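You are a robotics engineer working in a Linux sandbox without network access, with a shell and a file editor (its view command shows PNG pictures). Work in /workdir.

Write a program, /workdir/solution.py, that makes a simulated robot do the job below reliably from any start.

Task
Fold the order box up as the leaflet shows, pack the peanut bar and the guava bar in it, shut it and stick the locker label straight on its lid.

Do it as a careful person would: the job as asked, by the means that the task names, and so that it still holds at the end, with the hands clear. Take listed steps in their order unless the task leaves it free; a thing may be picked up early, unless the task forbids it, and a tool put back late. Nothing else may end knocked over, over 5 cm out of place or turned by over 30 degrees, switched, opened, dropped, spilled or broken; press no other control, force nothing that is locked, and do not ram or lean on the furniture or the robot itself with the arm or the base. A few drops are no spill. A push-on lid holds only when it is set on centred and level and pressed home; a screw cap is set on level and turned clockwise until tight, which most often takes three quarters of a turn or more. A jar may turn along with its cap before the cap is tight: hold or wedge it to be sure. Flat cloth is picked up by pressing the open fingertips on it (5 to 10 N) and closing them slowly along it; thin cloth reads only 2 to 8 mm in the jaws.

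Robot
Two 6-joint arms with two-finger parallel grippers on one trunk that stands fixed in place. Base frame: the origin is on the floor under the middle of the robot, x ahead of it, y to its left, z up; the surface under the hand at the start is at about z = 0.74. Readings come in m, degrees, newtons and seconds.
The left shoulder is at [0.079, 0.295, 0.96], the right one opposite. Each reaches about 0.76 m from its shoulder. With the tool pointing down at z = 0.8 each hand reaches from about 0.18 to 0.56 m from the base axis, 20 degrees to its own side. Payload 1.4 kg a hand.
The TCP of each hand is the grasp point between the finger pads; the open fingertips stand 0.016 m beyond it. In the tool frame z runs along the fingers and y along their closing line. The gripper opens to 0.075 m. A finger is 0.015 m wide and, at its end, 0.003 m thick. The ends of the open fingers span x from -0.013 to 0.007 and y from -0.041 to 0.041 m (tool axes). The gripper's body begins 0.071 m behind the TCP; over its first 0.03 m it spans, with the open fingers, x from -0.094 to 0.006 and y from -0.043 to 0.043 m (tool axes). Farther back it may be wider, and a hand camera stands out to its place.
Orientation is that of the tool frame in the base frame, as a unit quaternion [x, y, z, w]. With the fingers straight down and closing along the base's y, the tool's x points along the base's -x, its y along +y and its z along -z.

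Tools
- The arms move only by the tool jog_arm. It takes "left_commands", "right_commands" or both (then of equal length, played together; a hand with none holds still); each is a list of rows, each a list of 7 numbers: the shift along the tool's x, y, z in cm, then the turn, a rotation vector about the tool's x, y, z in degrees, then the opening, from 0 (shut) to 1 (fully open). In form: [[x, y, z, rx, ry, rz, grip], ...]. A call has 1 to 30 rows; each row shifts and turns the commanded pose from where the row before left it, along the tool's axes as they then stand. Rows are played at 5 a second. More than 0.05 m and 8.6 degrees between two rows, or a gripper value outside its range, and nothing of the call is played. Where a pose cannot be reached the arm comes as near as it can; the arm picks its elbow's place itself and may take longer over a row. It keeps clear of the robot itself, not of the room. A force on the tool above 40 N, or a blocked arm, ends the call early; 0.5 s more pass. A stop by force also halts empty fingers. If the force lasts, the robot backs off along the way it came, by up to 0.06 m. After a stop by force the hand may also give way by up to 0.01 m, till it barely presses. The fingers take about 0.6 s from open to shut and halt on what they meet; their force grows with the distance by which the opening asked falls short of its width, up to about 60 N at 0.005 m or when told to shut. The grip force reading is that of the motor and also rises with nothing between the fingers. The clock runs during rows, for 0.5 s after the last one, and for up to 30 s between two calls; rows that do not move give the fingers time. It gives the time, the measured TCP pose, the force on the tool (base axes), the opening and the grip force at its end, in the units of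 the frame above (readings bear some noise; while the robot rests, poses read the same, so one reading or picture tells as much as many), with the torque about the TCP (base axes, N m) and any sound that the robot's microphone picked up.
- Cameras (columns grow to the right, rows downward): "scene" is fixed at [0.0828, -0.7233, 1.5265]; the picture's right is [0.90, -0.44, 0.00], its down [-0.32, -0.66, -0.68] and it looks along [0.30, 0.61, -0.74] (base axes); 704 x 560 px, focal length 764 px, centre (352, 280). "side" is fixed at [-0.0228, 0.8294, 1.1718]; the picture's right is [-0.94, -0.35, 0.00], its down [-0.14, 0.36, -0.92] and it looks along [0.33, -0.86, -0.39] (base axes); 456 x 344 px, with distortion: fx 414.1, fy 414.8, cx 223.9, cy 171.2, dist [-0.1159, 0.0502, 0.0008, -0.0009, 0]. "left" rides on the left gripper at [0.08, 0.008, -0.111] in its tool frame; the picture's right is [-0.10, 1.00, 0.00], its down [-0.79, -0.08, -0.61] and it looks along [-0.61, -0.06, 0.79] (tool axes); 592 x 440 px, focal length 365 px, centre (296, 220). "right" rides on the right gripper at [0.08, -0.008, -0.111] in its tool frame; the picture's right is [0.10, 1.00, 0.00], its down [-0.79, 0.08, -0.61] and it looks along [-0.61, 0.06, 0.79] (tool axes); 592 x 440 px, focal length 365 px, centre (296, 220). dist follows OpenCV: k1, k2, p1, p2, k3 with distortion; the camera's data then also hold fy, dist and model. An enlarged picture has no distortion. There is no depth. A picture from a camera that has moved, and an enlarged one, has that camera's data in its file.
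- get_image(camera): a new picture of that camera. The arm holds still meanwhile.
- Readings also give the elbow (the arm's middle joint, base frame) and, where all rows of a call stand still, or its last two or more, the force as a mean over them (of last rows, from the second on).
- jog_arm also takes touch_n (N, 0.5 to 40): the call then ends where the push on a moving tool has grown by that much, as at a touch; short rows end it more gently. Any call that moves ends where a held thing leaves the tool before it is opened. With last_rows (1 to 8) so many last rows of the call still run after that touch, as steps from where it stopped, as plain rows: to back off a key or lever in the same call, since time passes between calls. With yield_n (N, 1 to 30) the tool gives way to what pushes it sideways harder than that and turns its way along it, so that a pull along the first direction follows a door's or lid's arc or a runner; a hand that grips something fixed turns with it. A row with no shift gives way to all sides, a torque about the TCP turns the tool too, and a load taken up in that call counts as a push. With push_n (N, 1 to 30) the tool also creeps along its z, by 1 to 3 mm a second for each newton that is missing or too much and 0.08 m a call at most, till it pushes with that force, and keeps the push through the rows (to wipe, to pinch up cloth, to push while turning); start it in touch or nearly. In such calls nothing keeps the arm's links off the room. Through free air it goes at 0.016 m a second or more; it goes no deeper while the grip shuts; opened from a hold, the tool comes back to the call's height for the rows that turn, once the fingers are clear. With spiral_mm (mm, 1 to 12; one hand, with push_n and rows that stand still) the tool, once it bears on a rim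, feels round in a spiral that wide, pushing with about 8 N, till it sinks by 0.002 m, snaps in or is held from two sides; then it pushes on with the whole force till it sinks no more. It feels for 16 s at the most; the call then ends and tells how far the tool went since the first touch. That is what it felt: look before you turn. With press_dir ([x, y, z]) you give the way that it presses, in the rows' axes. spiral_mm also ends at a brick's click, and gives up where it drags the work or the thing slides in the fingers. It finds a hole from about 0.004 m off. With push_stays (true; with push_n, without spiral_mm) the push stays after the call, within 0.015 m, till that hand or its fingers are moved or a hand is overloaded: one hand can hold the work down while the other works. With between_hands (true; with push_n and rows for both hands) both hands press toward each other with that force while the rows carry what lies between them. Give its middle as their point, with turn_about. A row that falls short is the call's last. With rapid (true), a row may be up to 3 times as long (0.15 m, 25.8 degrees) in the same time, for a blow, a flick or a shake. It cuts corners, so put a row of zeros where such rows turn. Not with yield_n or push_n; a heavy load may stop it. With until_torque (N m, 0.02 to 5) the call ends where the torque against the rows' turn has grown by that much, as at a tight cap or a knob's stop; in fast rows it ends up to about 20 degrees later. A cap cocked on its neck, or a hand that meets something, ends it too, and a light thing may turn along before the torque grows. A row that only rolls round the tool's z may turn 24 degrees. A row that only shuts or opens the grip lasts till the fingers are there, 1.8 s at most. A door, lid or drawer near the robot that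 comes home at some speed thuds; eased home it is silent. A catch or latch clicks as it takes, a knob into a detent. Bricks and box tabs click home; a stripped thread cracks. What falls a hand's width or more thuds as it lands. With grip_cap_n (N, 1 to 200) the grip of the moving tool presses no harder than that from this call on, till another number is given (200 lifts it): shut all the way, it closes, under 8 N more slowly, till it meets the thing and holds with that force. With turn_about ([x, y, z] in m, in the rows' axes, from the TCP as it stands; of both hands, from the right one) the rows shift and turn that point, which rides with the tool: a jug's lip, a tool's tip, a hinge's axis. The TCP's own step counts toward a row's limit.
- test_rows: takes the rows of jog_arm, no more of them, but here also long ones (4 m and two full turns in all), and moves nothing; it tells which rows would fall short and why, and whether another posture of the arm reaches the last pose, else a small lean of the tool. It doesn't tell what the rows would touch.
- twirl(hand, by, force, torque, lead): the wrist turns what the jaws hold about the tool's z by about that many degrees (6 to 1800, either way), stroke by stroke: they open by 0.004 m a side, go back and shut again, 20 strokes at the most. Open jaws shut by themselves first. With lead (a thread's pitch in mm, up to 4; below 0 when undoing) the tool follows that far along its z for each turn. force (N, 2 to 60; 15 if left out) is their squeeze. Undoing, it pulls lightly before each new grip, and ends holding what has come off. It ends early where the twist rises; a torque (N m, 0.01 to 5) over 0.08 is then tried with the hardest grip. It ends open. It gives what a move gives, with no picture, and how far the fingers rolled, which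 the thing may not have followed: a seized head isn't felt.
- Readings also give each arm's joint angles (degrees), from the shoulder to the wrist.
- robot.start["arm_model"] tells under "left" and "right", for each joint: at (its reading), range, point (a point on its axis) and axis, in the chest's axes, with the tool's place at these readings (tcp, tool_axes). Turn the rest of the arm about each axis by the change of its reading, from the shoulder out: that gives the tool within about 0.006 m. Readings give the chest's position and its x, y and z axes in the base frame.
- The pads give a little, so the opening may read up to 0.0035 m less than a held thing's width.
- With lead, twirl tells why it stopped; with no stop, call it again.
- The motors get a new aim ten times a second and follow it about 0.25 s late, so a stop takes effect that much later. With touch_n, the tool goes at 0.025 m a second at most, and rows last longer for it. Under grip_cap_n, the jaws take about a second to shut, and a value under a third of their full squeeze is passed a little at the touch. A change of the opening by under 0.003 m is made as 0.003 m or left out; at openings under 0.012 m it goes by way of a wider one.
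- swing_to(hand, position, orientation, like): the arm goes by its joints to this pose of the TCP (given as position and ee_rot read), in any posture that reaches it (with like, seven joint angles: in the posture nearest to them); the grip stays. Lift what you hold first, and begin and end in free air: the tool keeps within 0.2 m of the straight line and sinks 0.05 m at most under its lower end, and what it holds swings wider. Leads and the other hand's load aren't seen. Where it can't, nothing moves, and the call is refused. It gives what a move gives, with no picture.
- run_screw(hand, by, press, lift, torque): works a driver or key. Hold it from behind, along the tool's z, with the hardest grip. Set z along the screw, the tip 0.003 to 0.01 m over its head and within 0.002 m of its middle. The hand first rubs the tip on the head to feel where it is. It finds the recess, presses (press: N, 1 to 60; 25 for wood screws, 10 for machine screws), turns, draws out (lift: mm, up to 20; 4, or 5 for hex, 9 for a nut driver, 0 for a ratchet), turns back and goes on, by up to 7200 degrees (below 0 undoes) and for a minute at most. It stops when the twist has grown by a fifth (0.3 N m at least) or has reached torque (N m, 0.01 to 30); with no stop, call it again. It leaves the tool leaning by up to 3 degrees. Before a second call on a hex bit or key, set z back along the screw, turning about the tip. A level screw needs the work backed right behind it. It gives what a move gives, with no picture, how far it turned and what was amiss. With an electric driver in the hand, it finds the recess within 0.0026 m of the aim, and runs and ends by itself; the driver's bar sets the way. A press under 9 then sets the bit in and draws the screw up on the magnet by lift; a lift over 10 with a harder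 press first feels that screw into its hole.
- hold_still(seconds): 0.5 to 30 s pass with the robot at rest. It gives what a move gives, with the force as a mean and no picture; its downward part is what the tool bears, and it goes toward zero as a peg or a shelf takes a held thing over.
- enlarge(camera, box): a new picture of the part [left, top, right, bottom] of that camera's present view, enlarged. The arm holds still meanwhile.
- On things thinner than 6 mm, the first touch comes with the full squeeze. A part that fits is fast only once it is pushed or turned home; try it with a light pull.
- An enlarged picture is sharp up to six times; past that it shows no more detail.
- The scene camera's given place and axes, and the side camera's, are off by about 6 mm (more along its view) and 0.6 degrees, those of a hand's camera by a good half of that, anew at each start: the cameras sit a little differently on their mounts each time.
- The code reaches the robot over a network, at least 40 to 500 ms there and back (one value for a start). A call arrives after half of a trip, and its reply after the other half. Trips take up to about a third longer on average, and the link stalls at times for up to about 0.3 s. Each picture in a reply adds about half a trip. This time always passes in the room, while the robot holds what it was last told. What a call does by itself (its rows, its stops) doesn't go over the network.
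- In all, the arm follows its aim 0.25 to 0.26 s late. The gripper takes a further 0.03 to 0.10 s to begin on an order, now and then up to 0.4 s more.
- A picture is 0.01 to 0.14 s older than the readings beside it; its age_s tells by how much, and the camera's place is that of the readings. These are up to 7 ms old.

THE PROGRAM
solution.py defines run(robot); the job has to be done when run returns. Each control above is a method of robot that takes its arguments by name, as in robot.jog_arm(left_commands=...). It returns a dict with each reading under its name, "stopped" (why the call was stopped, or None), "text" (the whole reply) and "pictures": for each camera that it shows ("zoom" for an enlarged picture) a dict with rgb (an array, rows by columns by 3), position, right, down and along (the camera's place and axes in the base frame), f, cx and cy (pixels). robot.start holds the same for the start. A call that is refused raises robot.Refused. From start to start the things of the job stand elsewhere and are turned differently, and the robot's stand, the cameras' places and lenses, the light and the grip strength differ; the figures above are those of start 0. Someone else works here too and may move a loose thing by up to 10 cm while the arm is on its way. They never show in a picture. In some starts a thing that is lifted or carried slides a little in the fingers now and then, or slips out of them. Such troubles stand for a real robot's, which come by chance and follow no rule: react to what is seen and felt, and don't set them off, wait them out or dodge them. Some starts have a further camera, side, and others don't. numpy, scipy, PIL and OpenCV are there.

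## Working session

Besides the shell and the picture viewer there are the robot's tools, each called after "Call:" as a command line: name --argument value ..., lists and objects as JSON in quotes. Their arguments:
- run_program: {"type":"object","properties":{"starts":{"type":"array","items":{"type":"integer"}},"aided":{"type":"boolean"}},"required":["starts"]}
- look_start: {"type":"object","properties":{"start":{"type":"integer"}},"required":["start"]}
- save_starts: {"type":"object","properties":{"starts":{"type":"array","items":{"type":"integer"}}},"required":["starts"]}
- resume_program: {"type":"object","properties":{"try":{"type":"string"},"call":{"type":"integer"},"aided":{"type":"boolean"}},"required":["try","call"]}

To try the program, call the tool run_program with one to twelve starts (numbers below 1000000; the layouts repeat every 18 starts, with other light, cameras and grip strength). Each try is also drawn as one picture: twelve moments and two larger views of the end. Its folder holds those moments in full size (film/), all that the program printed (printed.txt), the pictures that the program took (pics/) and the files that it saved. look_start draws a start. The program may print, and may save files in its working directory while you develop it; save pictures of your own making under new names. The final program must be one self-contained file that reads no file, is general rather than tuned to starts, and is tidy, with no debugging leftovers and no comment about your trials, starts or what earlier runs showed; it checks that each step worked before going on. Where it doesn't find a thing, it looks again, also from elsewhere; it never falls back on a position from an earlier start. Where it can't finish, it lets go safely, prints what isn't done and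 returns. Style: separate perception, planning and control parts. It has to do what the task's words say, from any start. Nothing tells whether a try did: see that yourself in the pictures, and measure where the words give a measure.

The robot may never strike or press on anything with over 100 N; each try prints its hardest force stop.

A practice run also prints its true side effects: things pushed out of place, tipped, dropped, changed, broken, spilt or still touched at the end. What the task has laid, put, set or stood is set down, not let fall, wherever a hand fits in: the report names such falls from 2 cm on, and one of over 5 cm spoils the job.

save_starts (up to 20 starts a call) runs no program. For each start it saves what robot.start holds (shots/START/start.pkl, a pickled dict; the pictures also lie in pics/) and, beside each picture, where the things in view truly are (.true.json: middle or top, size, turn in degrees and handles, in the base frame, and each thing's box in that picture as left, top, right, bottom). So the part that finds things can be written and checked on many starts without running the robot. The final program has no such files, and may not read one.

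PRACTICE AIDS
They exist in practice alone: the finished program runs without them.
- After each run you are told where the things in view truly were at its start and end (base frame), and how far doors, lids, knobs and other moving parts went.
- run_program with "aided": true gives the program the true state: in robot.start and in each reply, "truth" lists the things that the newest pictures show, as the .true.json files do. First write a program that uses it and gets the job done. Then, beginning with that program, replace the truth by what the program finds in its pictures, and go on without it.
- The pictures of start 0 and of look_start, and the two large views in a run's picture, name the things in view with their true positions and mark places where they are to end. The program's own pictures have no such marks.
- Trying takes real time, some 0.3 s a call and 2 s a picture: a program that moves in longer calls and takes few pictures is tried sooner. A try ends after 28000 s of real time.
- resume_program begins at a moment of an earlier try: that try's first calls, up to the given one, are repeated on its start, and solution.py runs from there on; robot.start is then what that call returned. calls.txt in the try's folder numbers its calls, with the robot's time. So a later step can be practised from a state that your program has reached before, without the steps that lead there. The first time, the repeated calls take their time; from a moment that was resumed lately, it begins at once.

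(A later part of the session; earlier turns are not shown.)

```bash
cd /workdir && cat dev/a_util.py dev/b_harness.py && cat bd.sh out.sh off.py dryall.sh ed.py build.sh
```

```text
import pickle, time, os, sys, traceback, glob, json
np.set_printoptions(precision=3,suppress=True,linewidth=200)
DRY=False
TN={'front':'front wall','back':'back wall','lid':'lid','tuck':'tuck flap'}
for _k in SIDES: TN.update({_k+' front ear':_k+' front ear',_k+' back ear':_k+' back ear',_k+' wing':_k+' lid wing',_k+' outer':_k+' outer wall',_k+' top':_k+' wall top',_k+' inner':_k+' inner wall'})
ab=lambda k:''.join(w[0] for w in k.split()) if ' ' in k else k
rr=lambda v,n=0:','.join(f'{x:.{n}f}' for x in np.ravel(v))
yawof=lambda B:np.degrees(np.arctan2(B[1,0],B[0,0]))
FLAT0=dict.fromkeys(PANELS,0.)
def start_truth(S):
    o={}
    for f in glob.glob(f'/workdir/shots/{S%18}/pics/*.true.json'):
        T=json.load(open(f)); o.update({t['name']:t for t in (T if isinstance(T,list) else T['things'])})
    return o
def overlay(view,frames=None,seen=None,col=(0,255,0),im=None):
    if im is None: im=np.ascontiguousarray(np.clip(view.image*200,0,255).astype(np.uint8)[...,::-1])
    for n,q in PANELS.items() if frames else ():
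        P=apply(frames[n],q.outline)
        if apply(inv(view.place),P)[:,2].min()>0.01: cv2.polylines(im,[np.round(view.project(P)*8).astype(np.int32)],True,col,1,cv2.LINE_AA,3)
    if seen is not None:
        for uv,f,c in zip(view.project(seen.points+seen.across*(seen.offset*seen.found*MM)[:,None]),seen.found,seen.covered): cv2.circle(im,tuple(np.round(np.clip(uv,-99,999)*8).astype(int).tolist()),10,(0,255,0) if f else (255,128,0) if c else (0,0,255),-1,cv2.LINE_AA,3)
    return im
def montage(ims,tags=None,n=None,W=None):
    n=n or (min(3,len(ims)) if len(ims)!=4 else 2); W=W or min(700,1400//n); H=W*3//4; o=np.zeros((H*-(-len(ims)//n),W*n,3),np.uint8)
    for i,im in enumerate(ims):
        f=min(W/im.shape[1],H/im.shape[0]); im=cv2.resize(im,None,fx=f,fy=f,interpolation=cv2.INTER_AREA)[:H,:W].copy()
        if tags: cv2.putText(im,str(tags[i]),(4,16),0,.5,(0,255,255),1)
        o[i//n*H:i//n*H+im.shape[0],i%n*W:i%n*W+im.shape[1]]=im
    cv2.imwrite('/workdir/tmp/m.png',o)
DBG=[]
ROBOT=None; RESUME=None; OVERRIDE=False; STOP=None; DEVTRIES=None; WATCH={}
class D: pass
def dev_init():
    global V; V=D(); V.n=0; V.t=0; V.fresh=0; V.truth={}; V.G=None; V.looks=[]; V.pics=[]; V.shown={}; V.stage=0; V.tb=None
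def log(*a):
    t=re.sub(r'np\.(float|int)\d+\(([^)]*)\)',r'\2',' '.join(map(str,a))).replace('array','')
    if DRY: OUT.append(t)
    else: open('log.txt','a').write(f'{V.n} {V.t:.0f}s {t}\n')
OUT=[]
def note(r):
    for t in r.get('truth') or []: V.truth[t['name']]=dict(t,n=V.n)
    V.t=r.get('t',V.t)
def patch(cls,name):
    old=getattr(cls,name)
    def deco(f): setattr(cls,name,lambda *a,**k:f(old,*a,**k))
    return deco
@patch(Body,'call')
def _(old,s,name,**kw):
    V.n+=1
    if DRY:
        for a in s.arms.values(): a.q=a.aimed_q.copy(); a.opening=a.aimed_opening
        V.t+=.7+.2*len(kw.get('left_commands') or kw.get('right_commands') or [])+kw.get('seconds',0)
        return dict(stopped=None,text='')
    if name not in('get_image','enlarge'): V.fresh=V.n
    r=old(s,name,**kw); note(r)
    if name=='enlarge': p=r['pictures']['zoom']; V.pics.append((V.n,kw['camera'],p['f'],p['cx'],p['cy']))
    elif 'left_position' in r:
        for l in r['text'].split('\n'):
            if l and not l.startswith(('t:','left_','right_','chest','left joints','right joints','stops so')): log('  >>',l[:110])
    return r
def fresh(n): return V.truth.get(n,{'n':-1})['n']>=V.fresh
def truebox(w):
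    T=V.truth
    if not fresh('order box'): return None,0
    b=T['order box']; a=b['yaw']+90; c=np.array(b['centre']); A=[];Bq=[]; tip=np.degrees(np.arcsin(np.clip((c[2]-.7415)/.0565,0,1))) if b['tilt']>2 and V.stage<=3 else 0.
    if tip and b['tilt']<40: tip=b['tilt']
    f=lambda u:.0565+(u-.0565)*cos(tip)
    if w.box is not None: a0=yawof(w.box); a=a0+wrap(a-a0,180)
    for n,p in (('left outer wall',(0,.0932)),('right outer wall',(0,-.0932)),('front wall',(-.0565,0)),('back wall',(.0565,0))):
        if fresh('order box '+n): A.append(p); Bq.append(T['order box '+n]['pivot'][:2])
    A=np.array(A+[(0,0.)]);A[:,0]=f(A[:,0]);Bq=np.array(Bq+[c[:2]])
    if len(A)>3:
        a0,b0=A-A.mean(0),Bq-Bq.mean(0); a2=np.degrees(np.arctan2((a0[:,0]*b0[:,1]-a0[:,1]*b0[:,0]).sum(),(a0*b0).sum())); a+=np.clip(wrap(a2-a),-.5,.5)
    R=rot(Z,a); return pose(R,[*(Bq-A@R[:2,:2].T).mean(0),.7415]),tip
def trueangles(w):
    B,tip=truebox(w); A={k:V.truth['order box '+v]['now'] for k,v in TN.items() if fresh('order box '+v)}
    if B is not None: A['bottom']=tip
    if 'back' in A: A['back']-=tip
    return B,A
def truething(n):
    t=V.truth.get({'label':'locker label'}.get(n,n))
    return None if not t else (np.eye(4) if V.G is None else V.G)@pose(rot(Z,t['yaw']+90),t['centre'])
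dpose=lambda A,B,p=360:rr([*((A-B)[:2,3]*1e3),wrap(yawof(A)-yawof(B),p)],1)
bstr=lambda B:f'{B[0,3]*1e3:.0f},{B[1,3]*1e3:.0f},{yawof(B):.1f}'
@patch(Eyes,'view')
def _(old,s,camera,*a,**k):
    v=old(s,camera,*a,**k); v.rec=dict(pic=V.pics[-1],run=os.path.basename(os.getcwd()),place=v.place,white=s.white[camera],doubt=v.doubt); V.views.append(v) if hasattr(V,'views') else 0; return v
@patch(Fit,'support')
def _(old,s,*a):
    r=old(s,*a)
    if not a and 'V' in globals(): V.sup=r
    return r
@patch(Eyes,'look')
def _(old,s,*a,**k):
    w=s.world
    if DRY: w.worked=set(); return 0.
    rec=dict(box=w.box,angles=dict(w.angles),worked=set(w.worked),k=k,stage=V.stage,arms={x:(m.true_joints,m.opening,m.model.values) for x,m in s.body.arms.items()}); V.views=[]; err=None; t0=time.process_time()
    try: d=old(s,*a,**k)
    except Failure as e: err=e; d=0.
    B,A=trueangles(w); rec.update(n=V.n,views=[v.rec for v in V.views],est=(w.box,dict(w.angles))); del V.views; t=''; bad=False
    if B is not None and V.G is not None:
        B=V.G@B; bad=apart(B,w.box)>.005; t=f' E{dpose(w.box,B)}'*int(apart(B,w.box)>.0025); tl=V.truth['order box']['tilt']; t+=f' TILT{tl}'*(tl>1)
    rec['true']=(B if V.G is not None else None,A); V.looks.append(rec)
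    for n in NAMES:
        e=w.angles[n]; x=A.get(n); wrong=x is not None and abs(e-x)>(12 if n.endswith(('top','inner')) else 5)
        if wrong or abs((e if x is None else x)-V.shown.get(n,0))>2.5: t+=f' {ab(n)}={e:.0f}?' if x is None else f' {ab(n)}={x:.0f}'+f'(!{e:.0f})'*int(wrong); V.shown[n]=e if x is None else x
        if wrong and OVERRIDE: w.angles[n]=x
    if V.tb is None or apart(V.tb,w.box)>.002: t=' box '+bstr(w.box)+t; V.tb=w.box
    if t or V.sup[1]<.55: log(f'   look {V.sup[1]:.2f}{t}')
    if OVERRIDE and (bad or err) and B is not None: w.box=B; w.worked=set(); return apart(B,rec['box'])
    if err: raise err
    return d
@patch(Eyes,'spot')
def _(old,s,camera,name,near=None,*a,**k):
    if DRY: return near
    r=old(s,camera,name,near,*a,**k); T=truething(name)
    if r is None or T is None or V.G is not None and (V.stage or np.linalg.norm((r-T)[:2,3])>.003): log('   spot',camera,name,'None' if r is None else bstr(r)+('' if T is None else ' E'+dpose(r,T,180)))
    return r
@patch(Eyes,'is_in_box')
def _(old,s,n):
    if DRY: return True
    r=old(s,n); t=V.truth[n]; log('   in box',r,rr(apply(inv(s.world.box)@V.G,t['centre'])*1e3),'yaw %.0f'%wrap(t['yaw']+90-yawof(s.world.box),180),'tilt',t['tilt']); return r
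@patch(Eyes,'measure_arms')
def _(old,s):
    old(s); s.view('scene',around(s.world.box[:3,3],.1)) if V.truth else 0; B=truebox(s.world)[0]
    if B is not None: V.G=s.world.box@inv(B)
    log('   cal %.2f'%s.misfit,*(rr(a.model.values[3,:5],1) for a in s.body.arms.values()),'G',dpose(s.world.box,B) if B is not None else '')
@patch(Eyes,'_take_shot')
def _(old,s,*a):
    r=old(s,*a)
    if not r: log('   shot failed',a,rr(V.sup,2))
    return r
@patch(Eyes,'survey')
def _(old,s):
    old(s); w=s.world; log('   edge %.3f'%w.table_edge,'leaflet',None if w.leaflet is None else bstr(w.leaflet))
def explain(P,m,touched=(),other=None):
    ch=P.arms[m.side].chain; q=ch.inverse(np.array([s.tip for s in m.steps])); o={}; op=np.array([s.opening for s in m.steps])
    for i,s in enumerate(m.steps):
        g,b=P.gaps(arm_balls(ch,q[i],s.opening),s,touched)
        for n in g:
            if g[n]<b[n].berth*.5: o[ab(n)]=min(o.get(ab(n),(99,0)),(int(g[n]*1e3),i))
    if other:
        a=P.arms[other.side]; g=ball_gaps(arm_balls(ch,q,op),arm_balls(a.chain,a.chain.inverse(other.steps[-1].tip),other.steps[-1].opening))
        if g.min()<.022: o['ARM']=(int(g.min()*1e3),int(g.argmin()))
    g=P.own_room(m.side,q,op,np.array([s.push for s in m.steps]))
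    if g.min()<.015: o['OWN']=(int(g.min()*1e3),int(g.argmin()))
    mg=joint_margin(P.as_read(m.side,q)).min()
    return f'{m.side[0].upper()} {m.note} c{m.cost:.1f} '+' '.join(f'{k}:{v[0]}@{v[1]}' for k,v in o.items())+f' margin{mg:.0f}'*int(mg<8)
def why(P,moves,n=2):
    o=[]
    for m in moves:
        ch=P.arms[m.side].chain; q=ch.inverse(np.array([s.tip for s in m.steps])); j=joint_margin(P.as_read(m.side,q)); sh=np.nan_to_num(P.own_room(m.side,q,np.array([s.opening for s in m.steps]),np.array([s.push for s in m.steps])),nan=1)
        o.append((min(j.min(),sh.min()*1e3-8),m.side,m.note,'step',int(j.argmin()),rr(q[j.argmin()]),'own',int(sh.argmin()),int(sh.min()*1e3)))
    for e in sorted(o,key=lambda e:-e[0])[:n]: log('  why %.0f'%e[0],*e[1:])
def caller():
    f=sys._getframe(3); w=f.f_locals.get('ways'); return getattr(getattr(w,'func',w),'__name__',f.f_code.co_name)
@patch(Planner,'best')
def _(old,s,moves,touched,*a,**k):
    c=caller()
    if c[0]=='_' or c=='withdraw': return old(s,moves,touched,*a,**k)
    try: m=old(s,moves,touched,*a,**k)
    except Failure:
        if c!='can_pack': why(s,moves)
        raise
    if c!='can_pack': log(' #',c,explain(s,m,touched))
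    return m
@patch(Planner,'best_beside')
def _(old,s,moves,touched,other):
    m=old(s,moves,touched,other); log(' #  beside',explain(s,m,touched)); return m
@patch(Planner,'best_with_hold')
def _(old,s,moves,touched,holds):
    if caller()=='first_place_cost': return old(s,moves,touched,holds)
    try: m,h=old(s,moves,touched,holds)
    except Failure: why(s,moves); raise
    log(' #',caller(),explain(s,m,touched,h),'| hold','same' if JOB.hands.has_hold(h) else explain(s,replace(h,steps=h.steps[-1:]),h.pinches)); return m,h
@patch(Planner,'way')
def _(old,s,side,*a,**k):
    r=old(s,side,*a,**k)
    if r[1]>4: log('   WAY',side,'%.1f'%r[1],sys._getframe(3).f_code.co_name)
    return r
@patch(Hands,'lead')
def _(old,s,side,steps):
    W=WATCH.get(V.stage)
    if DRY or not W or len(steps)<W.get('min',8): return old(s,side,steps)
    for i,st in enumerate(steps):
        old(s,side,[st]); a=s.arms[side]
        for c in W.get('cams',['scene']): JOB.eyes.view(c,around(a.tip[:3,3],W.get('r',.07)) if c not in SIDES else None)
        B,A=trueangles(s.world)
        log(f'     {i}',' '.join(f'{ab(n)}={A[n]:.0f}' for n in W['names'] if n in A),'tip',rr(apply(inv(s.world.box),a.tip[:3,3])*1e3),'e',rr((a.tip-a.aim)[:3,3]*1e3),'f',rr(a.exerted(),1),'o%.0f'%(a.opening*1e3),'' if B is None else 'B'+dpose(V.G@B,s.world.box)+' t%d'%V.truth['order box']['tilt'])
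class Pk(pickle.Pickler):
    def persistent_id(s,o):
        if isinstance(o,type) and globals().get(o.__name__) is o and o.__module__==Body.__module__: return o.__name__
        if o is ROBOT: return 'ROBOT'
class Uk(pickle.Unpickler):
    def persistent_load(s,i): return globals()[i]
def logged(act):
    def f():
        try: act()
        except Failure as e: log('  FAIL',e,[x.name for x in traceback.extract_tb(e.__traceback__) if x.name not in('f','_','<lambda>','expect')]); raise
    return f
def stages_loop(job):
    global TRIES
    st=job.stages()
    while V.stage<len(st) and V.stage!=STOP:
        what,act,done=st[V.stage]
        if not DRY: L,V.looks=V.looks,[]; Pk(open(f'ck_{V.stage}.pkl','wb')).dump((job,V)); V.looks=L
        log(f'== {V.stage} {what}'+('' if DRY else f' (real {time.time()-T0:.0f} cpu {time.process_time():.0f})'))
        job.attempt(what,logged(act),done); V.stage+=1
def run(robot):
    global ROBOT,JOB,V,T0; ROBOT=robot; dev_init(); T0=time.time()
    try:
        if RESUME: JOB,V=Uk(open(glob.glob(f'/workdir/runs/{RESUME[0]}_*/ck_{RESUME[1]}.pkl')[0],'rb')).load()
        else: note(robot.start); JOB=Job(robot)
        globals().get('main',stages_loop)(JOB); log('DONE' if STOP is None else 'STOPPED')
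    except Exception as e: log('EXC',repr(e),[(f.name,f.lineno) for f in traceback.extract_tb(e.__traceback__) if f.name not in('f','_','<lambda>')][2:])
    log(f'end real {time.time()-T0:.0f} cpu {time.process_time():.0f} pics {len(V.pics)}'); pickle.dump(dict(looks=V.looks,pics=V.pics),open('looks.pkl','wb'))
def dry(S,show=True,edge=None):
    global JOB,expect,ROBOT; dev_init(); OUT.clear(); ROBOT=R=D(); R.start=pickle.load(open(f'/workdir/shots/{S}/start.pkl','rb')); R.Refused=KeyError
    job=JOB=Job(R); w=job.world; V.truth={k:dict(v,n=0) for k,v in start_truth(S).items()}; w.box=truebox(w)[0]
    w.bars={n:truething(n) for n in BARS}; w.label=truething('label'); w.table_edge,w.leaflet=pickle.load(open('/workdir/tmp/lay.pkl','rb'))[S]
    job.surveyed=True; V.stage=1; expect=lambda c,o:None; job.hands.park(*SIDES)
    try: stages_loop(job)
    except Failure as e: log('EXC',e)
    log('t=%.0f calls %d'%(V.t,V.n))
    if show: print('\n'.join(OUT))
#!/bin/bash
# dev build: bd.sh "OVERRIDE=True; RESUME=('085',3); STOP=5" [extra.py]
cd /workdir; echo "$1" > tmp/cfg.py; ./build.sh src/*.py dev/*.py tmp/cfg.py $2
python3 - <<P
import glob,re
exec(open('tmp/cfg.py').read())
if 'RESUME' in dir():
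    d=glob.glob(f'runs/{RESUME[0]}_*')[0]; print(d[5:],[l.split()[0] for l in open(d+'/log.txt') if f'== {RESUME[1]} ' in l])
P
#!/bin/bash
# out.sh [N last runs | rNNN ...]
cd /workdir/runs; date +%T
if [[ "$1" == r* ]]; then ds=$(for a in "$@"; do ls -d ${a:1}_*; done); else ds=$(ls -d * | tail -${1:-1}); fi
for d in $ds; do echo "#### $d"; cut -c1-230 $d/log.txt; done
# offline: python3 off.py script.py  (runs script inside the namespace of the current sources)
import sys,os,types,glob; src=open(sys.argv[1]).read() if len(sys.argv)>1 and sys.argv[1]!='-' else sys.stdin.read(); os.chdir('/workdir/tmp'); sys.path.insert(0,'/workdir')
m=types.ModuleType('sol'); sys.modules['sol']=m; G=m.__dict__
for f in sorted(glob.glob('/workdir/src/*.py'))+sorted(glob.glob('/workdir/dev/*.py')): exec(compile(open(f).read(),f,'exec'),G)
G['DRY']=True; G['ROBOT']=object(); G['ARGS']=sys.argv[2:]; exec(src,G)
cd /workdir; export MALLOC_MMAP_THRESHOLD_=1000000000 MALLOC_TRIM_THRESHOLD_=1000000000 OMP_NUM_THREADS=1 OPENBLAS_NUM_THREADS=1; (python3 off.py tmp/dryall.py ${1:-0 1 2 3 4 5 6 7 8} > tmp/d1.txt &  python3 off.py tmp/dryall.py ${2:-9 10 11 12 13 14 15 16 17} > tmp/d2.txt; wait); cat tmp/d1.txt tmp/d2.txt
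def sub(f,a,b,n=1):
    f='/workdir/'+f; s=open(f).read(); assert s.count(a)>=1,(f,a); assert n==0 or s.count(a)==n,(f,a,s.count(a)); open(f,'w').write(s.replace(a,b))
def cut(f,a,b,new):
    """replace from the start of a up to (not including) b; b=None: to the end"""
    f='/workdir/'+f; s=open(f).read(); assert s.count(a)==1,(f,a,s.count(a)); i=s.index(a); j=len(s) if b is None else s.index(b,i+1); open(f,'w').write(s[:i]+new+s[j:])
#!/bin/bash
# usage: build.sh file1 file2 ...  -> solution.py
cd /workdir; for f in "$@"; do cat $f; echo; echo; done > solution.py; python3 -m py_compile solution.py
```

```bash
cd /workdir && cat src/g0_body.py src/g1_hands.py
```

```text
# ==============================================================================================
# CONTROL: the soft arms, aimed so that the fingertips go where they should
# ==============================================================================================

BREAKAWAY = 0.15  # degrees of travel over which a joint's friction turns round


def trailing(side, q, slip):
    """The degrees by which each joint trails its command when it has last moved that way."""
    load = AS_BUILT[side].gravity_torque(q)
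    band = [0.43, 0.27, 0.32, 0.85, 0.82, 0.68] + np.abs(load) * [0, 0.14, 0.14, 0.27, 0.49, 0]
    return band * slip + [-0.09, 0.07, -0.28, 0.22, -0.03, -0.01] + load * [0, -0.03, -0.01, -0.09, -0.34, 0]


def read_pose(reply, side):
    """Where the motors say that the fingertips are."""
    return pose(Rotation.from_quat(reply[side + "_ee_rot"]).as_matrix(), reply[side + "_position"]) @ TCP_TO_TIP


class Arm:
    def __init__(self, side, reply):
        self.side, self.built = side, AS_BUILT[side]
        self.model = ArmModel(side, inv(read_pose(reply, side)) @ camera_pose(reply["pictures"][side]))
        self.slip = np.zeros(6)  # the way in which each joint has last moved
        self.read(reply)
        self.aimed_opening = min(self.opening, WIDEST)
        self.restart(read_pose(reply, side))

    def read(self, reply):
        q = joints_from_reading(self.side, reply[self.side + "_joint angles"])
        J = self.built.jacobian(q, TCP_TO_TIP[2, 3])
        finer = np.array(reply[self.side + "_position"]) - (self.built.forward(q) @ TIP_TO_TCP)[:3, 3]
        self.q = q + np.degrees(J.T @ np.linalg.solve(J @ J.T + 0.002 * np.eye(3), finer))
        self.opening = reply[self.side + "_opening"]

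    def restart(self, command):
        self.command, self.slip, self.trim, self.push = command, np.zeros(6), np.zeros(6), np.zeros(3)
        self.aim, self.aimed_q = self.tip, self.q.copy()

    @property
    def chain(self):
        return self.model.chain

    @property
    def true_joints(self):
        return self.q + self.model.error(self.q, self.slip)

    @property
    def tip(self):
        return self.chain.forward(self.true_joints)

    def command_for(self, tip, push):
        """The pose to ask for so that, past friction and give, the tips get there with that force."""
        q = self.chain.inverse(tip)
        if np.isnan(q).any():
            raise Failure("out of the arm's reach")
        q = q - self.model.error(q, np.zeros(6))
        self.slip = np.clip(self.slip + (q - self.aimed_q) / BREAKAWAY, -1, 1)
        self.aim, self.aimed_q, self.push = tip, q, push
        lead = trailing(self.side, q, self.slip) - self.model.play * self.slip + self.trim
        return self.built.forward(np.clip(q + lead + push @ self.built.give(q), JOINT_LOW - 3, JOINT_HIGH + 3))

    def make_up(self, share, most=4.0):
        """Trims the command by a share of what the joints lack, up to so many newtons' worth."""
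        miss = share * (self.aimed_q - self.q - self.model.play * self.slip)
        slip = np.clip(self.slip + miss / BREAKAWAY, -1, 1)
        trim, self.slip = self.trim + miss - (slip - self.slip) * BREAKAWAY, slip
        force = np.linalg.lstsq(self.built.give(self.q).T, trim, rcond=None)[0]
        self.trim = trim / max(1.0, np.linalg.norm(force) / most)

    def exerted(self):
        """The force of the fingertips, judged by how far the joints trail their commands."""
        lag = self.built.inverse(self.command) - self.q - trailing(self.side, self.q, self.slip)
        return np.linalg.lstsq(self.built.give(self.q).T, lag, rcond=None)[0]


class Body:
    """Both arms and the cameras."""

    def __init__(self, robot):
        self.robot = robot
        self.arms = {side: Arm(side, robot.start) for side in SIDES}
        self.heard = ""

    def call(self, name, **arguments):
        reply = getattr(self.robot, name)(**arguments)
        if "left_position" in reply:
            for arm in self.arms.values():
                arm.read(reply)
            self.heard += reply["text"]
        return reply

    def follow(self, **steps):
        """Leads one hand, or both together, through their steps."""
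        now = {side: Step(self.arms[side].aim, self.arms[side].aimed_opening, self.arms[side].push) for side in steps}
        course = []
        for goals in zip(*steps.values()):
            goals = dict(zip(steps, goals))
            count = 1
            for side, goal in goals.items():
                distance, angle = gap(now[side].tip, goal.tip)
                change = np.linalg.norm((goal.push - now[side].push) * [1, 1, 0.25])
                count = max(count, *np.ceil([distance / goal.pace, angle / 7, change / 1.5,
                                             abs(goal.opening - now[side].opening) / 0.025]).astype(int))
            course += [{side: Step(blend(now[side].tip, goal.tip, s), (1 - s) * now[side].opening + s * goal.opening,
                                   (1 - s) * now[side].push + s * goal.push) for side, goal in goals.items()}
                       for s in np.arange(1, count + 1) / count]
            now = goals
        while course:
            course = course[self._play(course):]

    def _rows(self, goals):
        """The rows that take each hand on to its goal."""
        ends = {side: (self.arms[side].command, self.arms[side].command_for(goal.tip, goal.push))
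                for side, goal in goals.items()}
        count = max(int(max(distance / 0.048, angle / 8.3)) + 1 for distance, angle in (gap(*e) for e in ends.values()))
        rows = [{} for _ in range(count)]
        for side, (start, end) in ends.items():
            arm = self.arms[side]
            arm.aimed_opening = float(np.clip(goals[side].opening, 0, WIDEST))
            for i, row in enumerate(rows):
                command = blend(start, end, (i + 1) / count)
                change, arm.command = TCP_TO_TIP @ inv(arm.command) @ command @ TIP_TO_TCP, command
                row[side] = [*(100 * change[:3, 3]).tolist(), *np.degrees(log_rot(change[:3, :3])).tolist(),
                             arm.aimed_opening / WIDEST]
        return rows

    def _play(self, course):
        """Plays as much of the course as one call takes and tells how many of its goals that was."""
        rows, reached = [], []
        while len(rows) < 26 and len(set(reached)) < len(course):
            more = self._rows(course[len(set(reached))])
            rows, reached = rows + more, reached + [len(set(reached)) + 1] * len(more)
        reply = self.call("jog_arm", **{side + "_commands": [row[side] for row in rows] for side in course[0]})
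        if not reply["stopped"] and "out of reach" not in reply["text"]:
            return reached[-1]
        for side in course[0]:
            self._regain(side, reply)
        parted = re.search(r"row (\d+).*left the tool", reply["stopped"] or "")
        if not parted:
            raise Failure("a move ended early: %s" % (reply["stopped"] or "out of reach"))
        return reached[min(int(parted[1]), len(rows)) - 1]

    def _regain(self, side, reply):
        """After a move that was cut short, makes the commanded pose known again."""
        arm, here = self.arms[side], read_pose(reply, side)
        try:
            self.call("swing_to", hand=side, position=(here @ TIP_TO_TCP)[:3, 3].tolist(), like=joints_to_reading(side, arm.q),
                      orientation=Rotation.from_matrix(here[:3, :3]).as_quat().tolist())
        except self.robot.Refused:
            pass
        arm.restart(here)

    def squeeze(self, side, force=200.0, opening=0.0, rows=4):
        """Shuts the fingers to this opening, with no more than this force from now on."""
        self.arms[side].aimed_opening = opening
        self.call("jog_arm", grip_cap_n=force, **{side + "_commands": [[0.0] * 6 + [opening / WIDEST]] * rows})

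    def settle(self, side, tolerance=0.002, tries=2):
        """In free air, trims the command until the tips are at their aim."""
        arm = self.arms[side]
        for _ in range(tries):
            if np.linalg.norm((arm.tip - arm.aim)[:3, 3] * [1, 1, 0.4]) < tolerance:
                break
            arm.make_up(0.6)
            self.follow(**{side: [Step(arm.aim, arm.aimed_opening)] * 2})
        arm.trim = np.zeros(6)
MIDDLE = np.array([0.38, 0.04, TABLE])  # of the work place


def lookout(side, bearing, distance=0.28):
    """A tip pose beside the work place from which the hand's camera looks over it."""
    way = np.array([cos(bearing), SIGN[side] * sin(bearing), 0.0])
    return pose(hand(SIGN[side] * bearing + 180, 30 * way), MIDDLE + distance * way + 0.19 * Z)


def sections(move):
    """The steps of a move, parted after each one at which the outcome is checked."""
    ends = [0] + [i + 1 for i, step in enumerate(move.steps[:-1]) if step.check] + [None]
    return [move.steps[a:b] for a, b in zip(ends, ends[1:])]


def moved(steps, by):
    return [replace(step, tip=by @ step.tip, push=by[:3, :3] @ step.push) for step in steps]


class Hands:
    """Planned moves of the two hands."""

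    def __init__(self, body, world):
        self.body, self.world, self.arms = body, world, body.arms
        self.planner = Planner(world, body.arms)
        self.holding = None
        self.rests = {side: self._choose_rest(side) for side in SIDES}

    def _choose_rest(self, side):
        """The lookout at which the arm hides the least from the scene camera."""
        eye, chain, moves = self.body.robot.start["pictures"]["scene"]["position"], self.arms[side].chain, []
        spots = MIDDLE + np.array(list(product((-0.07, 0.07), (-0.15, 0, 0.15), (0, 0.12))))
        sight = spots[:, None] + unit(eye - spots)[:, None] * np.arange(0, 0.8, 0.02)[:, None]
        for bearing, distance in product(range(70, 125, 10), (0.28, 0.34)):
            tip = lookout(side, bearing, distance)
            room = ball_gaps((sight, 0.0), arm_balls(chain, np.nan_to_num(chain.inverse(tip)), WIDEST))
            moves.append(Move(side, [Step(tip, WIDEST)], 5 * np.mean(room < 0) + ((bearing - 95) / 50) ** 2 + distance))
        return self.planner.best(moves, ()).steps[0].tip

    def travel(self, side, goal, opening=None, load=None):
        arm = self.arms[side]
        opening = arm.aimed_opening if opening is None else opening
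        joints, _ = self.planner.way(side, goal, max(opening, arm.opening), load)
        tips = arm.chain.forward(joints)
        progress = np.r_[0, np.cumsum([max(d / 0.03, a / 6.5) for d, a in map(gap, tips[:-1], tips[1:])])]
        count = int(progress[-1]) + 2
        marks = np.r_[np.arange(1, count - 1), count - 1.3, count - 1] / (count - 1) * progress[-1]
        joints = np.array([np.interp(marks, progress, column) for column in joints.T]).T
        openings = np.interp(marks, [0, progress[-1] * 0.8 + 1e-9], [arm.aimed_opening, opening])
        arm.trim = np.zeros(6)
        self.body.follow(**{side: [Step(tip, o, pace=0.04) for tip, o in zip(arm.chain.forward(joints), openings)]})

    def is_parked(self, side):
        return gap(self.arms[side].aim, self.rests[side])[0] < 0.01

    def park(self, *sides):
        for side in sides:
            if not self.is_parked(side):
                self.travel(side, self.rests[side], WIDEST)

    def approach(self, move):
        """Brings a hand to the start of its move; the other one is parked unless it holds the box."""
        if not self.holding:
            self.park(OTHER[move.side])
        self.travel(move.side, move.steps[0].tip, move.steps[0].opening)

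    def with_present(self, holds):
        """The holds, and the one that is already taken if it is like one of them."""
        is_alike = self.holding and any((hold.side, hold.note) == (self.holding.side, self.holding.note) for hold in holds)
        return holds + [replace(self.holding, cost=-0.3)] if is_alike else holds

    def has_hold(self, hold):
        return bool(self.holding and hold) and self.holding.side == hold.side and self.holding.steps is hold.steps

    def take_hold(self, hold):
        self.lead(hold.side, hold.steps)
        self.holding = hold

    def let_go(self):
        if self.holding:
            (first, *_, last), side, self.holding = self.holding.steps, self.holding.side, None
            opening = [Step(last.tip, first.opening, squeeze=FULL_GRIP)] * (first.opening != last.opening)
            self.lead(side, [Step(last.tip, last.opening), *opening, first])

    def withdraw(self, side):
        """Takes a hand off whatever it bears on or pinches."""
        arm = self.arms[side]
        if self.holding and self.holding.side == side:
            self.let_go()
        elif not self.is_parked(side):
            tip, opening = arm.tip, min(arm.opening + 0.015, WIDEST)
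            steps = [Step(tip, arm.aimed_opening), Step(tip, opening, squeeze=FULL_GRIP)]
            moves = [Move(side, steps + [Step(shifted(drawn_back(tip, s * back), s * up * Z), opening) for s in (0.5, 1.0)], -back)
                     for back, up in ((0.06, 0.0), (0.05, 0.02), (0.025, 0.04), (0.0, 0.05), (0.02, 0.0), (0.0, 0.02))]
            self.lead(side, self.planner.best(moves, None).steps)

    def lead(self, side, steps):
        arm, stretch = self.arms[side], []
        for step, following in zip(steps, steps[1:] + [None]):
            self.world.angles.update(step.angles)
            self.world.worked.update(step.angles)
            if step.box is not None:
                self.world.box = step.box
            if step.squeeze:
                self.body.squeeze(side, step.squeeze, step.opening)
                continue
            stretch.append(step)
            if step.exact or step.dwell or step.tracked or not following or following.squeeze:
                arm.trim = arm.trim * stretch[0].tracked
                for part in [stretch] + [[step, step]] * bool(step.tracked and step.dwell):
                    self.body.follow(**{side: part}, **self._bracing(side, part))
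                    if step.tracked:
                        arm.make_up(0.7)
                stretch = []
            if step.exact:
                self.body.settle(side)
            if step.dwell:
                self.body.call("hold_still", seconds=step.dwell)

    def _bracing(self, side, steps):
        """Steps for the holding hand, which takes up a part of the other's sideways push."""
        if not self.holding or self.holding.side == side:
            return {}
        held = self.holding.steps[-1]
        pushes = [step.push * [0.5, 0.5, 0] for step in steps]
        return {OTHER[side]: [replace(held, push=held.push - p / max(1, np.linalg.norm(p) / 6)) for p in pushes]}
```

```bash
cd /workdir && cat src/f0_poses.py src/f1_moves.py
```

```text
DOWN = np.diag([-1.0, 1.0, -1.0])


def hand(heading, lean=(0.0, 0.0)):
    """A hand's orientation: its body lies toward the heading from its fingers, and its wrist
    leans by so many degrees toward x and y."""
    return rotvec(np.radians([-lean[1], lean[0], 0.0])) @ rot(Z, heading) @ DOWN


def leans(*sizes, count=8):
    return [size * np.array([cos(a), sin(a)]) for size in sizes for a in np.arange(count if size else 1) * 360 / count]


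def standing(R, point, opening=0.0):
    """The tip pose above a point at which the lowest corner of the fingers is at its height."""
    return pose(R, point + Z * (max(-0.006 * R[2, 0], 0.006 * R[2, 0]) + (opening / 2 + 0.003) * abs(R[2, 1])))
class Hinge:
    """A crease as it stands in the room. Angle 0 is in line with the parent panel."""

    def __init__(self, world, name, **moved):
        panel = PANELS[name]
        frame = world.frames(**moved).get(panel.parent, world.box)
        self.name, self.pivot = name, apply(frame, panel.pivot)
        self.axis, self.outward, self.up = (frame[:3, :3] @ d for d in (panel.axis, panel.outward, Z))
        self.moment = world.crease_strength * np.ptp(panel.outline @ panel.axis)

    def ray(self, angle):
        return cos(angle) * self.outward + sin(angle) * self.up

    def point(self, along, radius, angle, above=0.0):
        return self.pivot + (along * self.axis + radius * self.ray(angle) + above * self.ray(angle + 90)) * MM

    def resistance(self, angle, radius):
        """The force with which the crease is bent on, at this angle and radius."""
        return self.moment / (radius * MM) * self.ray(angle + 90)


def astride(hinge, angle, flip, slant=0.0):
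    """A hand that points down a panel at this angle with a finger on either face, leaning by
    the slant along the crease. Flip tells which finger is on the upper face."""
    y, z = flip * hinge.ray(angle + 90), -cos(slant) * hinge.ray(angle) - sin(slant) * hinge.axis
    return np.column_stack([np.cross(y, z), y, z])


def drawn_back(tip, by):
    return tip @ pose(p=(0.0, 0.0, -by))


@dataclass
class OuterFinger:
    """An open hand over a panel's free edge that works it with the pad of its outer finger.
    The tilt is the hand's lean away from the crease; lengths are in mm."""
    hinge: Hinge
    width: float
    along: float
    flip: int
    slant: float = 0.0

    def step(self, point, tilt, opening, **more):
        R = astride(self.hinge, 90 - tilt, self.flip, self.slant)
        return Step(shifted(standing(R, point), self.flip * R[:, 1] * opening * MM / 2), opening * MM, **more)

    def bite(self, angle, press=7.0):
        """The fingertip comes down beside the flat panel, bears against its cut edge and
        carries that up until the crease has given; it then lets the panel down again."""
        hinge = self.hinge

        def at(beyond, lifted=0.0, above=-2.0, **more):
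            return self.step(hinge.point(self.along, self.width + beyond, lifted, above), 7, 55, **more)

        def carrying(lifted, effort, force=press):
            push = effort * hinge.resistance(lifted, self.width) - force * hinge.ray(lifted)
            return at(-1, lifted, push=push, angles={hinge.name: lifted}, pace=0.007)

        return [at(8, above=30), at(8, above=8, exact=True), at(7, push=-2.5 * Z, pace=0.003),
                at(0, push=-1.5 * Z - 9 * hinge.outward), at(-1, push=-1.5 * Z - 9 * hinge.outward),
                at(-1, push=-1.5 * Z - press * hinge.outward),
                *(carrying(a, min(1.2, a / 12)) for a in span(3, angle, 11)),
                carrying(angle / 2, 0.3, press / 2), carrying(angle / 3, 0, 0), at(10, angle / 3, check=True)]

    def under(self, angle, tilt, overlap, opening, effort=1.0, press=0.0, clear=0.0, **more):
        """The finger behind the panel at this angle, reaching past its edge by the overlap."""
        hinge, radius = self.hinge, self.width
        if angle < 90 - tilt:
            point = hinge.point(self.along, radius, angle, -1.5) - overlap * MM * hinge.ray(90 - tilt)
        else:
            radius -= overlap
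            point = hinge.point(self.along, radius, angle, -1.5)
        push = effort * hinge.resistance(angle, radius) - press * hinge.ray(angle)
        return self.step(point + clear * MM * hinge.outward, tilt, opening, push=push, angles={hinge.name: angle}, **more)


def press_holds(world, spots):
    """Ways to press the box down at any of the spots (box frame, mm). A spot that also has a
    direction is pressed with open fingers that stand apart that way."""
    moves, tipped = [], world.angles["bottom"]
    for spot in spots:
        level = {"bottom": 0.0, "back": world.angles["back"] + tipped} if tipped > 4 and spot[0] < 56 else {}
        if len(spot) == 3:
            opening, hands = 0.0, [hand(*way) for way in product(range(-150, 180, 30), leans(0, 20, 35, 48))]
        else:
            opening, hands = 0.06, [world.box[:3, :3] @ rot(Z, spot[3] + turn) @ hand(0, (lean, 0))
                                    for turn, lean in product((90, -90), range(-40, 41, 10))]
        for R in hands:
            tip = standing(R, apply(world.box, np.array(spot[:3]) * MM), opening)
            steps = [Step(shifted(tip, 0.04 * Z), opening), Step(shifted(tip, 0.004 * Z), opening),
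                     Step(tip, opening, pace=0.003), Step(tip, opening, -20 * Z, level)]
            moves += [Move(side, steps, 1.3 * (1 - R[2, 2] ** 2), spot) for side in SIDES]
    return moves


def carried(world, name, grip, states, pace=0.008):
    """The steps of a hand that pinches a panel while the creases go through these states."""
    held = inv(world.frames(**grip.angles)[name]) @ grip.tip
    return [Step(world.frames(**state)[name] @ held, 0.0, angles=state, pace=pace) for state in states]


def first_folds(world, goal):
    """Ways to break both wall creases while the back wall is held down: the bottom is tipped up
    by the front wall's edge, then the front wall is pinched and bent as the bottom goes down.
    Without the hold, the hand then takes the box to the goal."""
    hinge, moves = Hinge(world, "bottom"), []
    for side, along, flip in product(SIDES, (-70, -50, -30, 30, 50, 70), (1, -1)):
        finger = OuterFinger(hinge, 171.8, along, flip)
        if -0.015 < hinge.point(along, finger.width, 0)[0] - world.table_edge < 0.022:
            continue
        steps = finger.bite(34)
        steps += [finger.under(7, 10, 18, 55, 0, clear=10), finger.under(7, 10, 18, 55, 0, 3),
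                  finger.under(20, 14, 18, 55, 0.5, 3), finger.under(35, 22, 20, 50, 1, 2),
                  finger.under(55, 35, 26, 30), finger.under(55, 35, 26, 3), finger.under(55, 35, 26, 0)]
        states = [{"bottom": tipped, "front": bent}
                  for tipped, bent in ((55, 0), (68, 0), (55, 15), (35, 45), (15, 75), (15, 85), (25, 65), (35, 50))]
        folds = carried(world, "front", steps[-2], states)
        folds[1].dwell = folds[5].dwell = 5.0
        folds[-1].check = True
        held = inv(world.frames(**states[-1])["front"]) @ folds[-1].tip
        tipped, level = {"bottom": 15.0, "front": 50.0, "back": 15.0}, {"bottom": 0.0, "front": 62.0, "back": 30.0}
        steps += folds
        for share, state in ((0.1, tipped), (0.5, {**level, "bottom": 4.0}), (1.0, level)):
            box = blend(world.box, goal, share)
            steps.append(Step(panel_frames(state, box)["front"] @ held, angles=state, box=box))
        steps += [replace(steps[-1], opening=0.04), Step(drawn_back(steps[-1].tip, 0.04), 0.04, angles={**level, "front": 47.0}, box=goal)]
        moves.append(Move(side, steps, (along / 80) ** 2, (along, flip)))
    return moves


def finger_hull(opening=0.0):
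    """Points along the edges of the two fingers, from the tip pose."""
    depth = np.arange(0, 66, 4.0)
    thick = np.interp(depth, [0, 25, 65], [3, 7, 24]) + opening / MM / 2
    return MM * np.vstack([np.column_stack([x + 0 * depth, s * thick, -depth])
                           for x in (6, -6 - 0.73 * depth) for s in (1, -1)])


FINGER_END = finger_hull()[finger_hull()[:, 2] == 0]


def against(frame, name, tip, away, face=-1):
    """The tip pose, backed away just so far that shut fingers stay off the panel's lower (-1) or
    upper face; and the point of the blank at which they then touch it."""
    corners = cv2.convexHull(PANELS[name].outline[:, :2].astype(np.float32))[:, 0]
    edges = np.roll(corners, -1, axis=0) - corners
    inward = np.column_stack([-edges[:, 1], edges[:, 0]])
    shifts = np.outer(np.arange(0, 0.05, 0.001), away)
    hull = apply(inv(frame) @ tip, finger_hull()) + (shifts @ frame[:3, :3])[:, None]
    covered = (hull[..., :2] @ inward.T >= (corners * inward).sum(axis=1)).all(axis=-1)
    sunk = np.where(covered, CARD / 2 - face * hull[..., 2], -1.0)
    free = np.argmin(np.r_[sunk.max(axis=1)[:-1] > 0, False])
    last = max(free - 1, 0)
    return shifted(tip, shifts[free]), hull[last, sunk[last] > sunk[last].max() - 0.002].mean(axis=0)


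def pushing(world, hinge, R, along, radius, angle, effort=1.0, clear=0.0, face=-1, **more):
    """The step at which shut fingers bear on a panel at this angle, at about this radius."""
    away = face * hinge.ray(max(angle, 90) + 90)
    tip = standing(R, hinge.point(along, radius * min(1.0, 0.3 + angle / 100), angle))
    tip = against(world.frames(**{hinge.name: angle})[hinge.name], hinge.name, tip, away, face)[0]
    return Step(shifted(tip, clear * MM * away), 0.0, -face * effort * hinge.resistance(angle, radius), {hinge.name: angle}, **more)


SETTING = 9.0  # seconds in which a crease that is held bent loses what it will of its spring
KEPT = 0.6  # the share of its angle that it keeps after that


def span(start, end, stride):
    return np.linspace(start, end, int(abs(end - start) / stride) + 2)


def there_and_back(start, goal, stride=20):
    """The angles through which a crease is bent and let back, and the share of its strength with which it resists."""
    out, home = span(start, goal, stride), span(goal, max(start, KEPT * goal - 8), 1.5 * stride)[1:]
    efforts = np.r_[np.minimum(1, (out - start) / max(12, 0.6 * start)), (home - home[-1]) / (goal - home[-1]) * 0.7]
    return list(zip(np.r_[out, home], efforts, np.r_[out == goal, 0 * home] * SETTING))


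def front_wall_folds(world, goal):
    hinge, moves, course = Hinge(world, "front"), [], there_and_back(world.angles["front"], goal)
    for heading, lean, along in product(range(-180, 180, 30), product((-12, -25), (-25, 0, 25)), (-40, 40)):
        R = world.box[:3, :3] @ hand(heading, lean)
        first, last = (pushing(world, hinge, R, along, 45, course[i][0], 0, 12) for i in (0, -1))
        steps = [Step(shifted(first.tip, 0.045 * Z)), first]
        steps += [pushing(world, hinge, R, along, 45, angle, effort, dwell=dwell) for angle, effort, dwell in course]
        steps += [last, replace(last, tip=shifted(last.tip, 0.04 * Z))]
        moves += [Move(side, steps, 0.0, (heading, lean, along)) for side in SIDES]
    return moves


def back_wall_folds(world, goal):
    """Ways to swing the back wall over by the lid, which is still stiff on it: shut fingers come
    from the side and get behind the tuck flap."""
    hinge, moves, course = Hinge(world, "back"), [], there_and_back(world.angles["back"], goal)
    states = [{"back": angle, "lid": world.angles["lid"] + 7 * effort} for angle, effort, _ in course]
    frames = [world.frames(**state)["tuck"] for state in states]
    for side, heading, ahead in product(SIDES, range(-150, 180, 30), (0, 15, 30, 42)):
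        steps, cost = [], 0.0
        for (angle, effort, dwell), state, frame in zip(course, states, frames):
            lean = (-ahead * (1 - angle / 180), SIGN[side] * np.interp(angle, [30, 90, 140], [60, 50, 40]))
            tip = pose(world.box[:3, :3] @ hand(heading, lean), apply(frame, [0.245, SIGN[side] * 0.042, 0]))
            steps.append(Step(against(frame, "tuck", tip, -frame[:3, 2])[0], 0.0, effort * hinge.resistance(angle, 188),
                              state, 0.015, dwell=dwell))
            cost = max(cost, (gap(tip, steps[-1].tip)[0] / 0.03) ** 2)
        first, last = (shifted(steps[i].tip, -0.015 * frames[i][:3, 2]) for i in (0, -1))
        aside = 0.055 * SIGN[side] * world.box[:3, 1]
        steps = ([Step(shifted(first, aside + 0.02 * Z)), Step(shifted(first, 0.8 * aside)), Step(first)] + steps
                 + [Step(tip, angles=states[-1], pace=0.015) for tip in (last, shifted(last, aside))])
        moves.append(Move(side, steps, cost, (heading, ahead)))
    return moves


# The left hand's heading and lean as it sweeps an ear from 0 to 150 degrees, clear of lid and wing
EAR_SWEEPS = {"front": [(60, -12, 0), (45, -18, 0), (30, -20, 8), (15, -20, 16), (15, -20, 24), (15, -14, 24), (15, -12, 24)],
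              "back": [(0, -18, 48), (0, -26, 45), (0, -35, 35), (0, -35, 32), (-10, -32, 30), (-25, -32, 16), (-35, -32, 12)]}


def ear_folds(world, name, goal):
    """Ways to sweep an ear round its upright crease with shut fingers; at the back they pass under the wing."""
    side, wall, _ = name.split()
    rear, mirror = (1.0 if wall == "back" else -1.0), SIGN[side]
    course, moves = there_and_back(world.angles[name], goal, 22), []
    states = [{name: angle, wall: np.interp(angle, [0, 25, 90, 150], [world.angles[wall], 85, 82, 68])} for angle, _, _ in course]
    frames = [world.frames(**state)[name] for state in states]
    for turn, upright in product((0, -15, 15), (0, 8)):
        steps = []
        for (angle, effort, dwell), state, frame in zip(course, states, frames):
            heading, ahead, out = (np.interp(angle, np.linspace(0, 150, 7), column) for column in zip(*EAR_SWEEPS[wall]))
            R = world.box[:3, :3] @ hand(mirror * (heading + turn), (ahead + upright, mirror * out))
            point = apply(frame, [rear * 0.066, mirror * 0.09, 0]) + 0.038 * unit(mirror * frame[:3, 1] * [1, 1, 0])
            point[2] = TABLE + 0.012
            tip = against(frame, name, standing(R, point), -unit(frame[:3, 2] * [1, 1, 0]))[0]
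            steps.append(Step(tip, 0.0, 1.3 * effort * frame[:3, 2], state, dwell=dwell))
        first, last = (shifted(steps[i].tip, -0.012 * frames[i][:3, 2] * [1, 1, 0]) for i in (0, -1))
        clear = 0.035 * (Z + mirror * world.box[:3, 1])
        steps = [Step(shifted(first, clear)), Step(first, exact=True)] + steps
        steps += [Step(tip, angles=steps[-1].angles) for tip in (last, shifted(last, clear))]
        moves.append(Move(side, steps, abs(turn) / 30 + upright / 16, (turn, upright)))
    return moves


def side_lifts(world, side):
    hinge = Hinge(world, side + " outer")
    moves = []
    for flip, slant in product((1, -1), (-15, 0, 15)):
        finger = OuterFinger(hinge, 121.8, 0.0, flip, slant)
        steps = finger.bite(11, 5.0)
        steps += [finger.step(hinge.point(0, 121.8 + beyond, 0, above), 25, 55, push=push, pace=0.004)
                  for beyond, above, push in ((10, 6, 0 * Z), (8, -2, -2 * Z), (-10, -2, -Z - 5 * hinge.outward), (-14, 5, -1 * hinge.outward))]
        steps += [finger.under(a, 30, 22, 55, e) for a, e in ((25, 1), (45, 1), (65, 1), (45, 0.5), (25, 0))]
        steps += [finger.under(25, 30, 22, 55, 0, clear=30)]
        moves.append(Move(side, steps + [replace(steps[-1], tip=shifted(steps[-1].tip, 0.03 * Z))], (slant / 10) ** 2, (flip, slant)))
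    return moves


UPRIGHT = {"front": 88.0, "back": 91.0}


def side_rolls(world, side):
    """Ways to stand an outer wall up with shut fingers and to roll its inner wall over with one of
    them, while the other comes down behind the outer wall; at last they pinch the two together."""
    outer, top, inner = (side + part for part in (" outer", " top", " inner"))
    hinge, moves = Hinge(world, outer), []
    for flip, ahead, along in product((1, -1), (0, 12, 24), (-10, 0)):
        def facing(tilt):
            return astride(hinge, 90 - tilt, flip, -SIGN[side] * ahead)

        def rising(angle, clear=0.0):
            away = -hinge.ray(angle + 90)
            tip = pose(facing(np.interp(angle, [15, 90], [45, 20])), hinge.point(SIGN[side] * along, 104, angle))
            tip = against(world.frames(**{outer: angle})[inner], inner, tip, unit(away + hinge.outward))[0]
            return Step(shifted(tip, clear * hinge.outward), 0.0, hinge.resistance(angle, 110) * (not clear), {**UPRIGHT, outer: angle}, 0.012)

        def rolling(over, down, radius, backing, inward=0.0, **more):
            state = {**UPRIGHT, outer: 90.0, top: over, inner: down}
            frame, R = world.frames(**state)[inner], facing(np.interp(over + down, [0, 100, 160], [20, 18, 0]))
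            pad = apply(frame, [along * MM, SIGN[side] * (158.1 + radius) * MM, -CARD / 2])
            pad = pad + 0.003 * max(cos(over + down), 0) * hinge.outward
            opening = max(0.0, backing * MM - (pad - hinge.pivot) @ hinge.outward) / abs(R[:, 1] @ hinge.outward)
            push = hinge.moment / (radius * MM) * frame[:3, 2]
            if inward:
                push = push * Z - inward * hinge.outward
            return Step(shifted(standing(R, pad), -flip * R[:, 1] * opening / 2), opening, push, state, 0.005, **more)

        def closing(height, opening, press):
            point = hinge.point(SIGN[side] * along, 2 - opening / 2, 0, height)
            return Step(standing(facing(0), point), opening * MM, -press * Z - 1.5 * hinge.outward,
                        {**UPRIGHT, outer: 90.0, top: 82.0, inner: 108.0 - opening}, 0.005)

        start = max(world.angles[outer], 14)
        first = rising(start, 0.025)
        steps = [Step(shifted(first.tip, 0.03 * Z)), first] + [rising(angle) for angle in span(start, 92, 20)]
        steps += [rolling(20, 10, 36, -10), rolling(50, 10, 30, 10), rolling(85, 15, 26, 20), rolling(90, 30, 25, 2, 3, dwell=8.0)]
        steps += [closing(25, 38, 4), closing(1.5, 38, 4), closing(1.5, 28, 1), closing(1.5, 18, 0), closing(3, 10, 0)]
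        low = closing(1.5, 10, 0).tip
        high = shifted(low, 0.009 * Z)
        steps += [Step(high, 0.014), Step(high, squeeze=6.0), Step(high, push=-5 * Z), Step(low, push=-12 * Z, pace=0.002), Step(low),
                  Step(low, 0.03, squeeze=FULL_GRIP), Step(shifted(low, 0.07 * Z), 0.03)]
        moves.append(Move(side, steps, (ahead / 40) ** 2, (flip, ahead, along)))
    return moves


def side_panels(side):
    return [side + part for part in (" outer", " top", " inner", " front ear", " back ear")]


def ear_holds(world, side):
    """Ways to hold the box by the ends of both ears on one side: the fingers pinch them and slide
    down to the bottom, which also draws the front and back walls upright."""
    moves = []
    for back, out in product((26, 29, 32), (0, 2, 4, 6)):
        def at(height, opening, press=0.0, **more):
            R, point = world.box[:3, :3] @ hand(0, (-back, SIGN[side] * out)), np.array([4, SIGN[side] * (89.5 - 0.4 * out), height])
            return Step(standing(R, apply(world.box, point * MM)), opening * MM, -press * Z, **more)

        steps = [at(78, 30), at(20, 30, exact=True), at(20, 8), at(20, 0, squeeze=5.0), at(12, 0, 5, pace=0.002),
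                 at(1.5, 0, 8, pace=0.002), at(1.5, 0, 18, angles=UPRIGHT)]
        moves.append(Move(side, steps, (out / 3) ** 2, (back, out), side_panels(side)))
    return moves


def top_presses(world, side):
    """Ways to press on a side wall's top, so that its tabs go all the way into their slots."""
    moves = []
    for back in (10, 18):
        R = world.box[:3, :3] @ hand(-90 * SIGN[side], (-back, 0))
        tip = standing(R, apply(world.box, [-0.012, SIGN[side] * 0.087, 0.0596]))
        above, home = Step(shifted(tip, 0.025 * Z)), dict.fromkeys(side_panels(side), 90.0)
        steps = [above, Step(shifted(tip, 0.006 * Z), exact=True), Step(tip, pace=0.003), Step(tip, 0.0, -16 * Z, home, dwell=1.0)]
        moves.append(Move(side, steps + [Step(tip), above], back / 20, back))
    return moves
```

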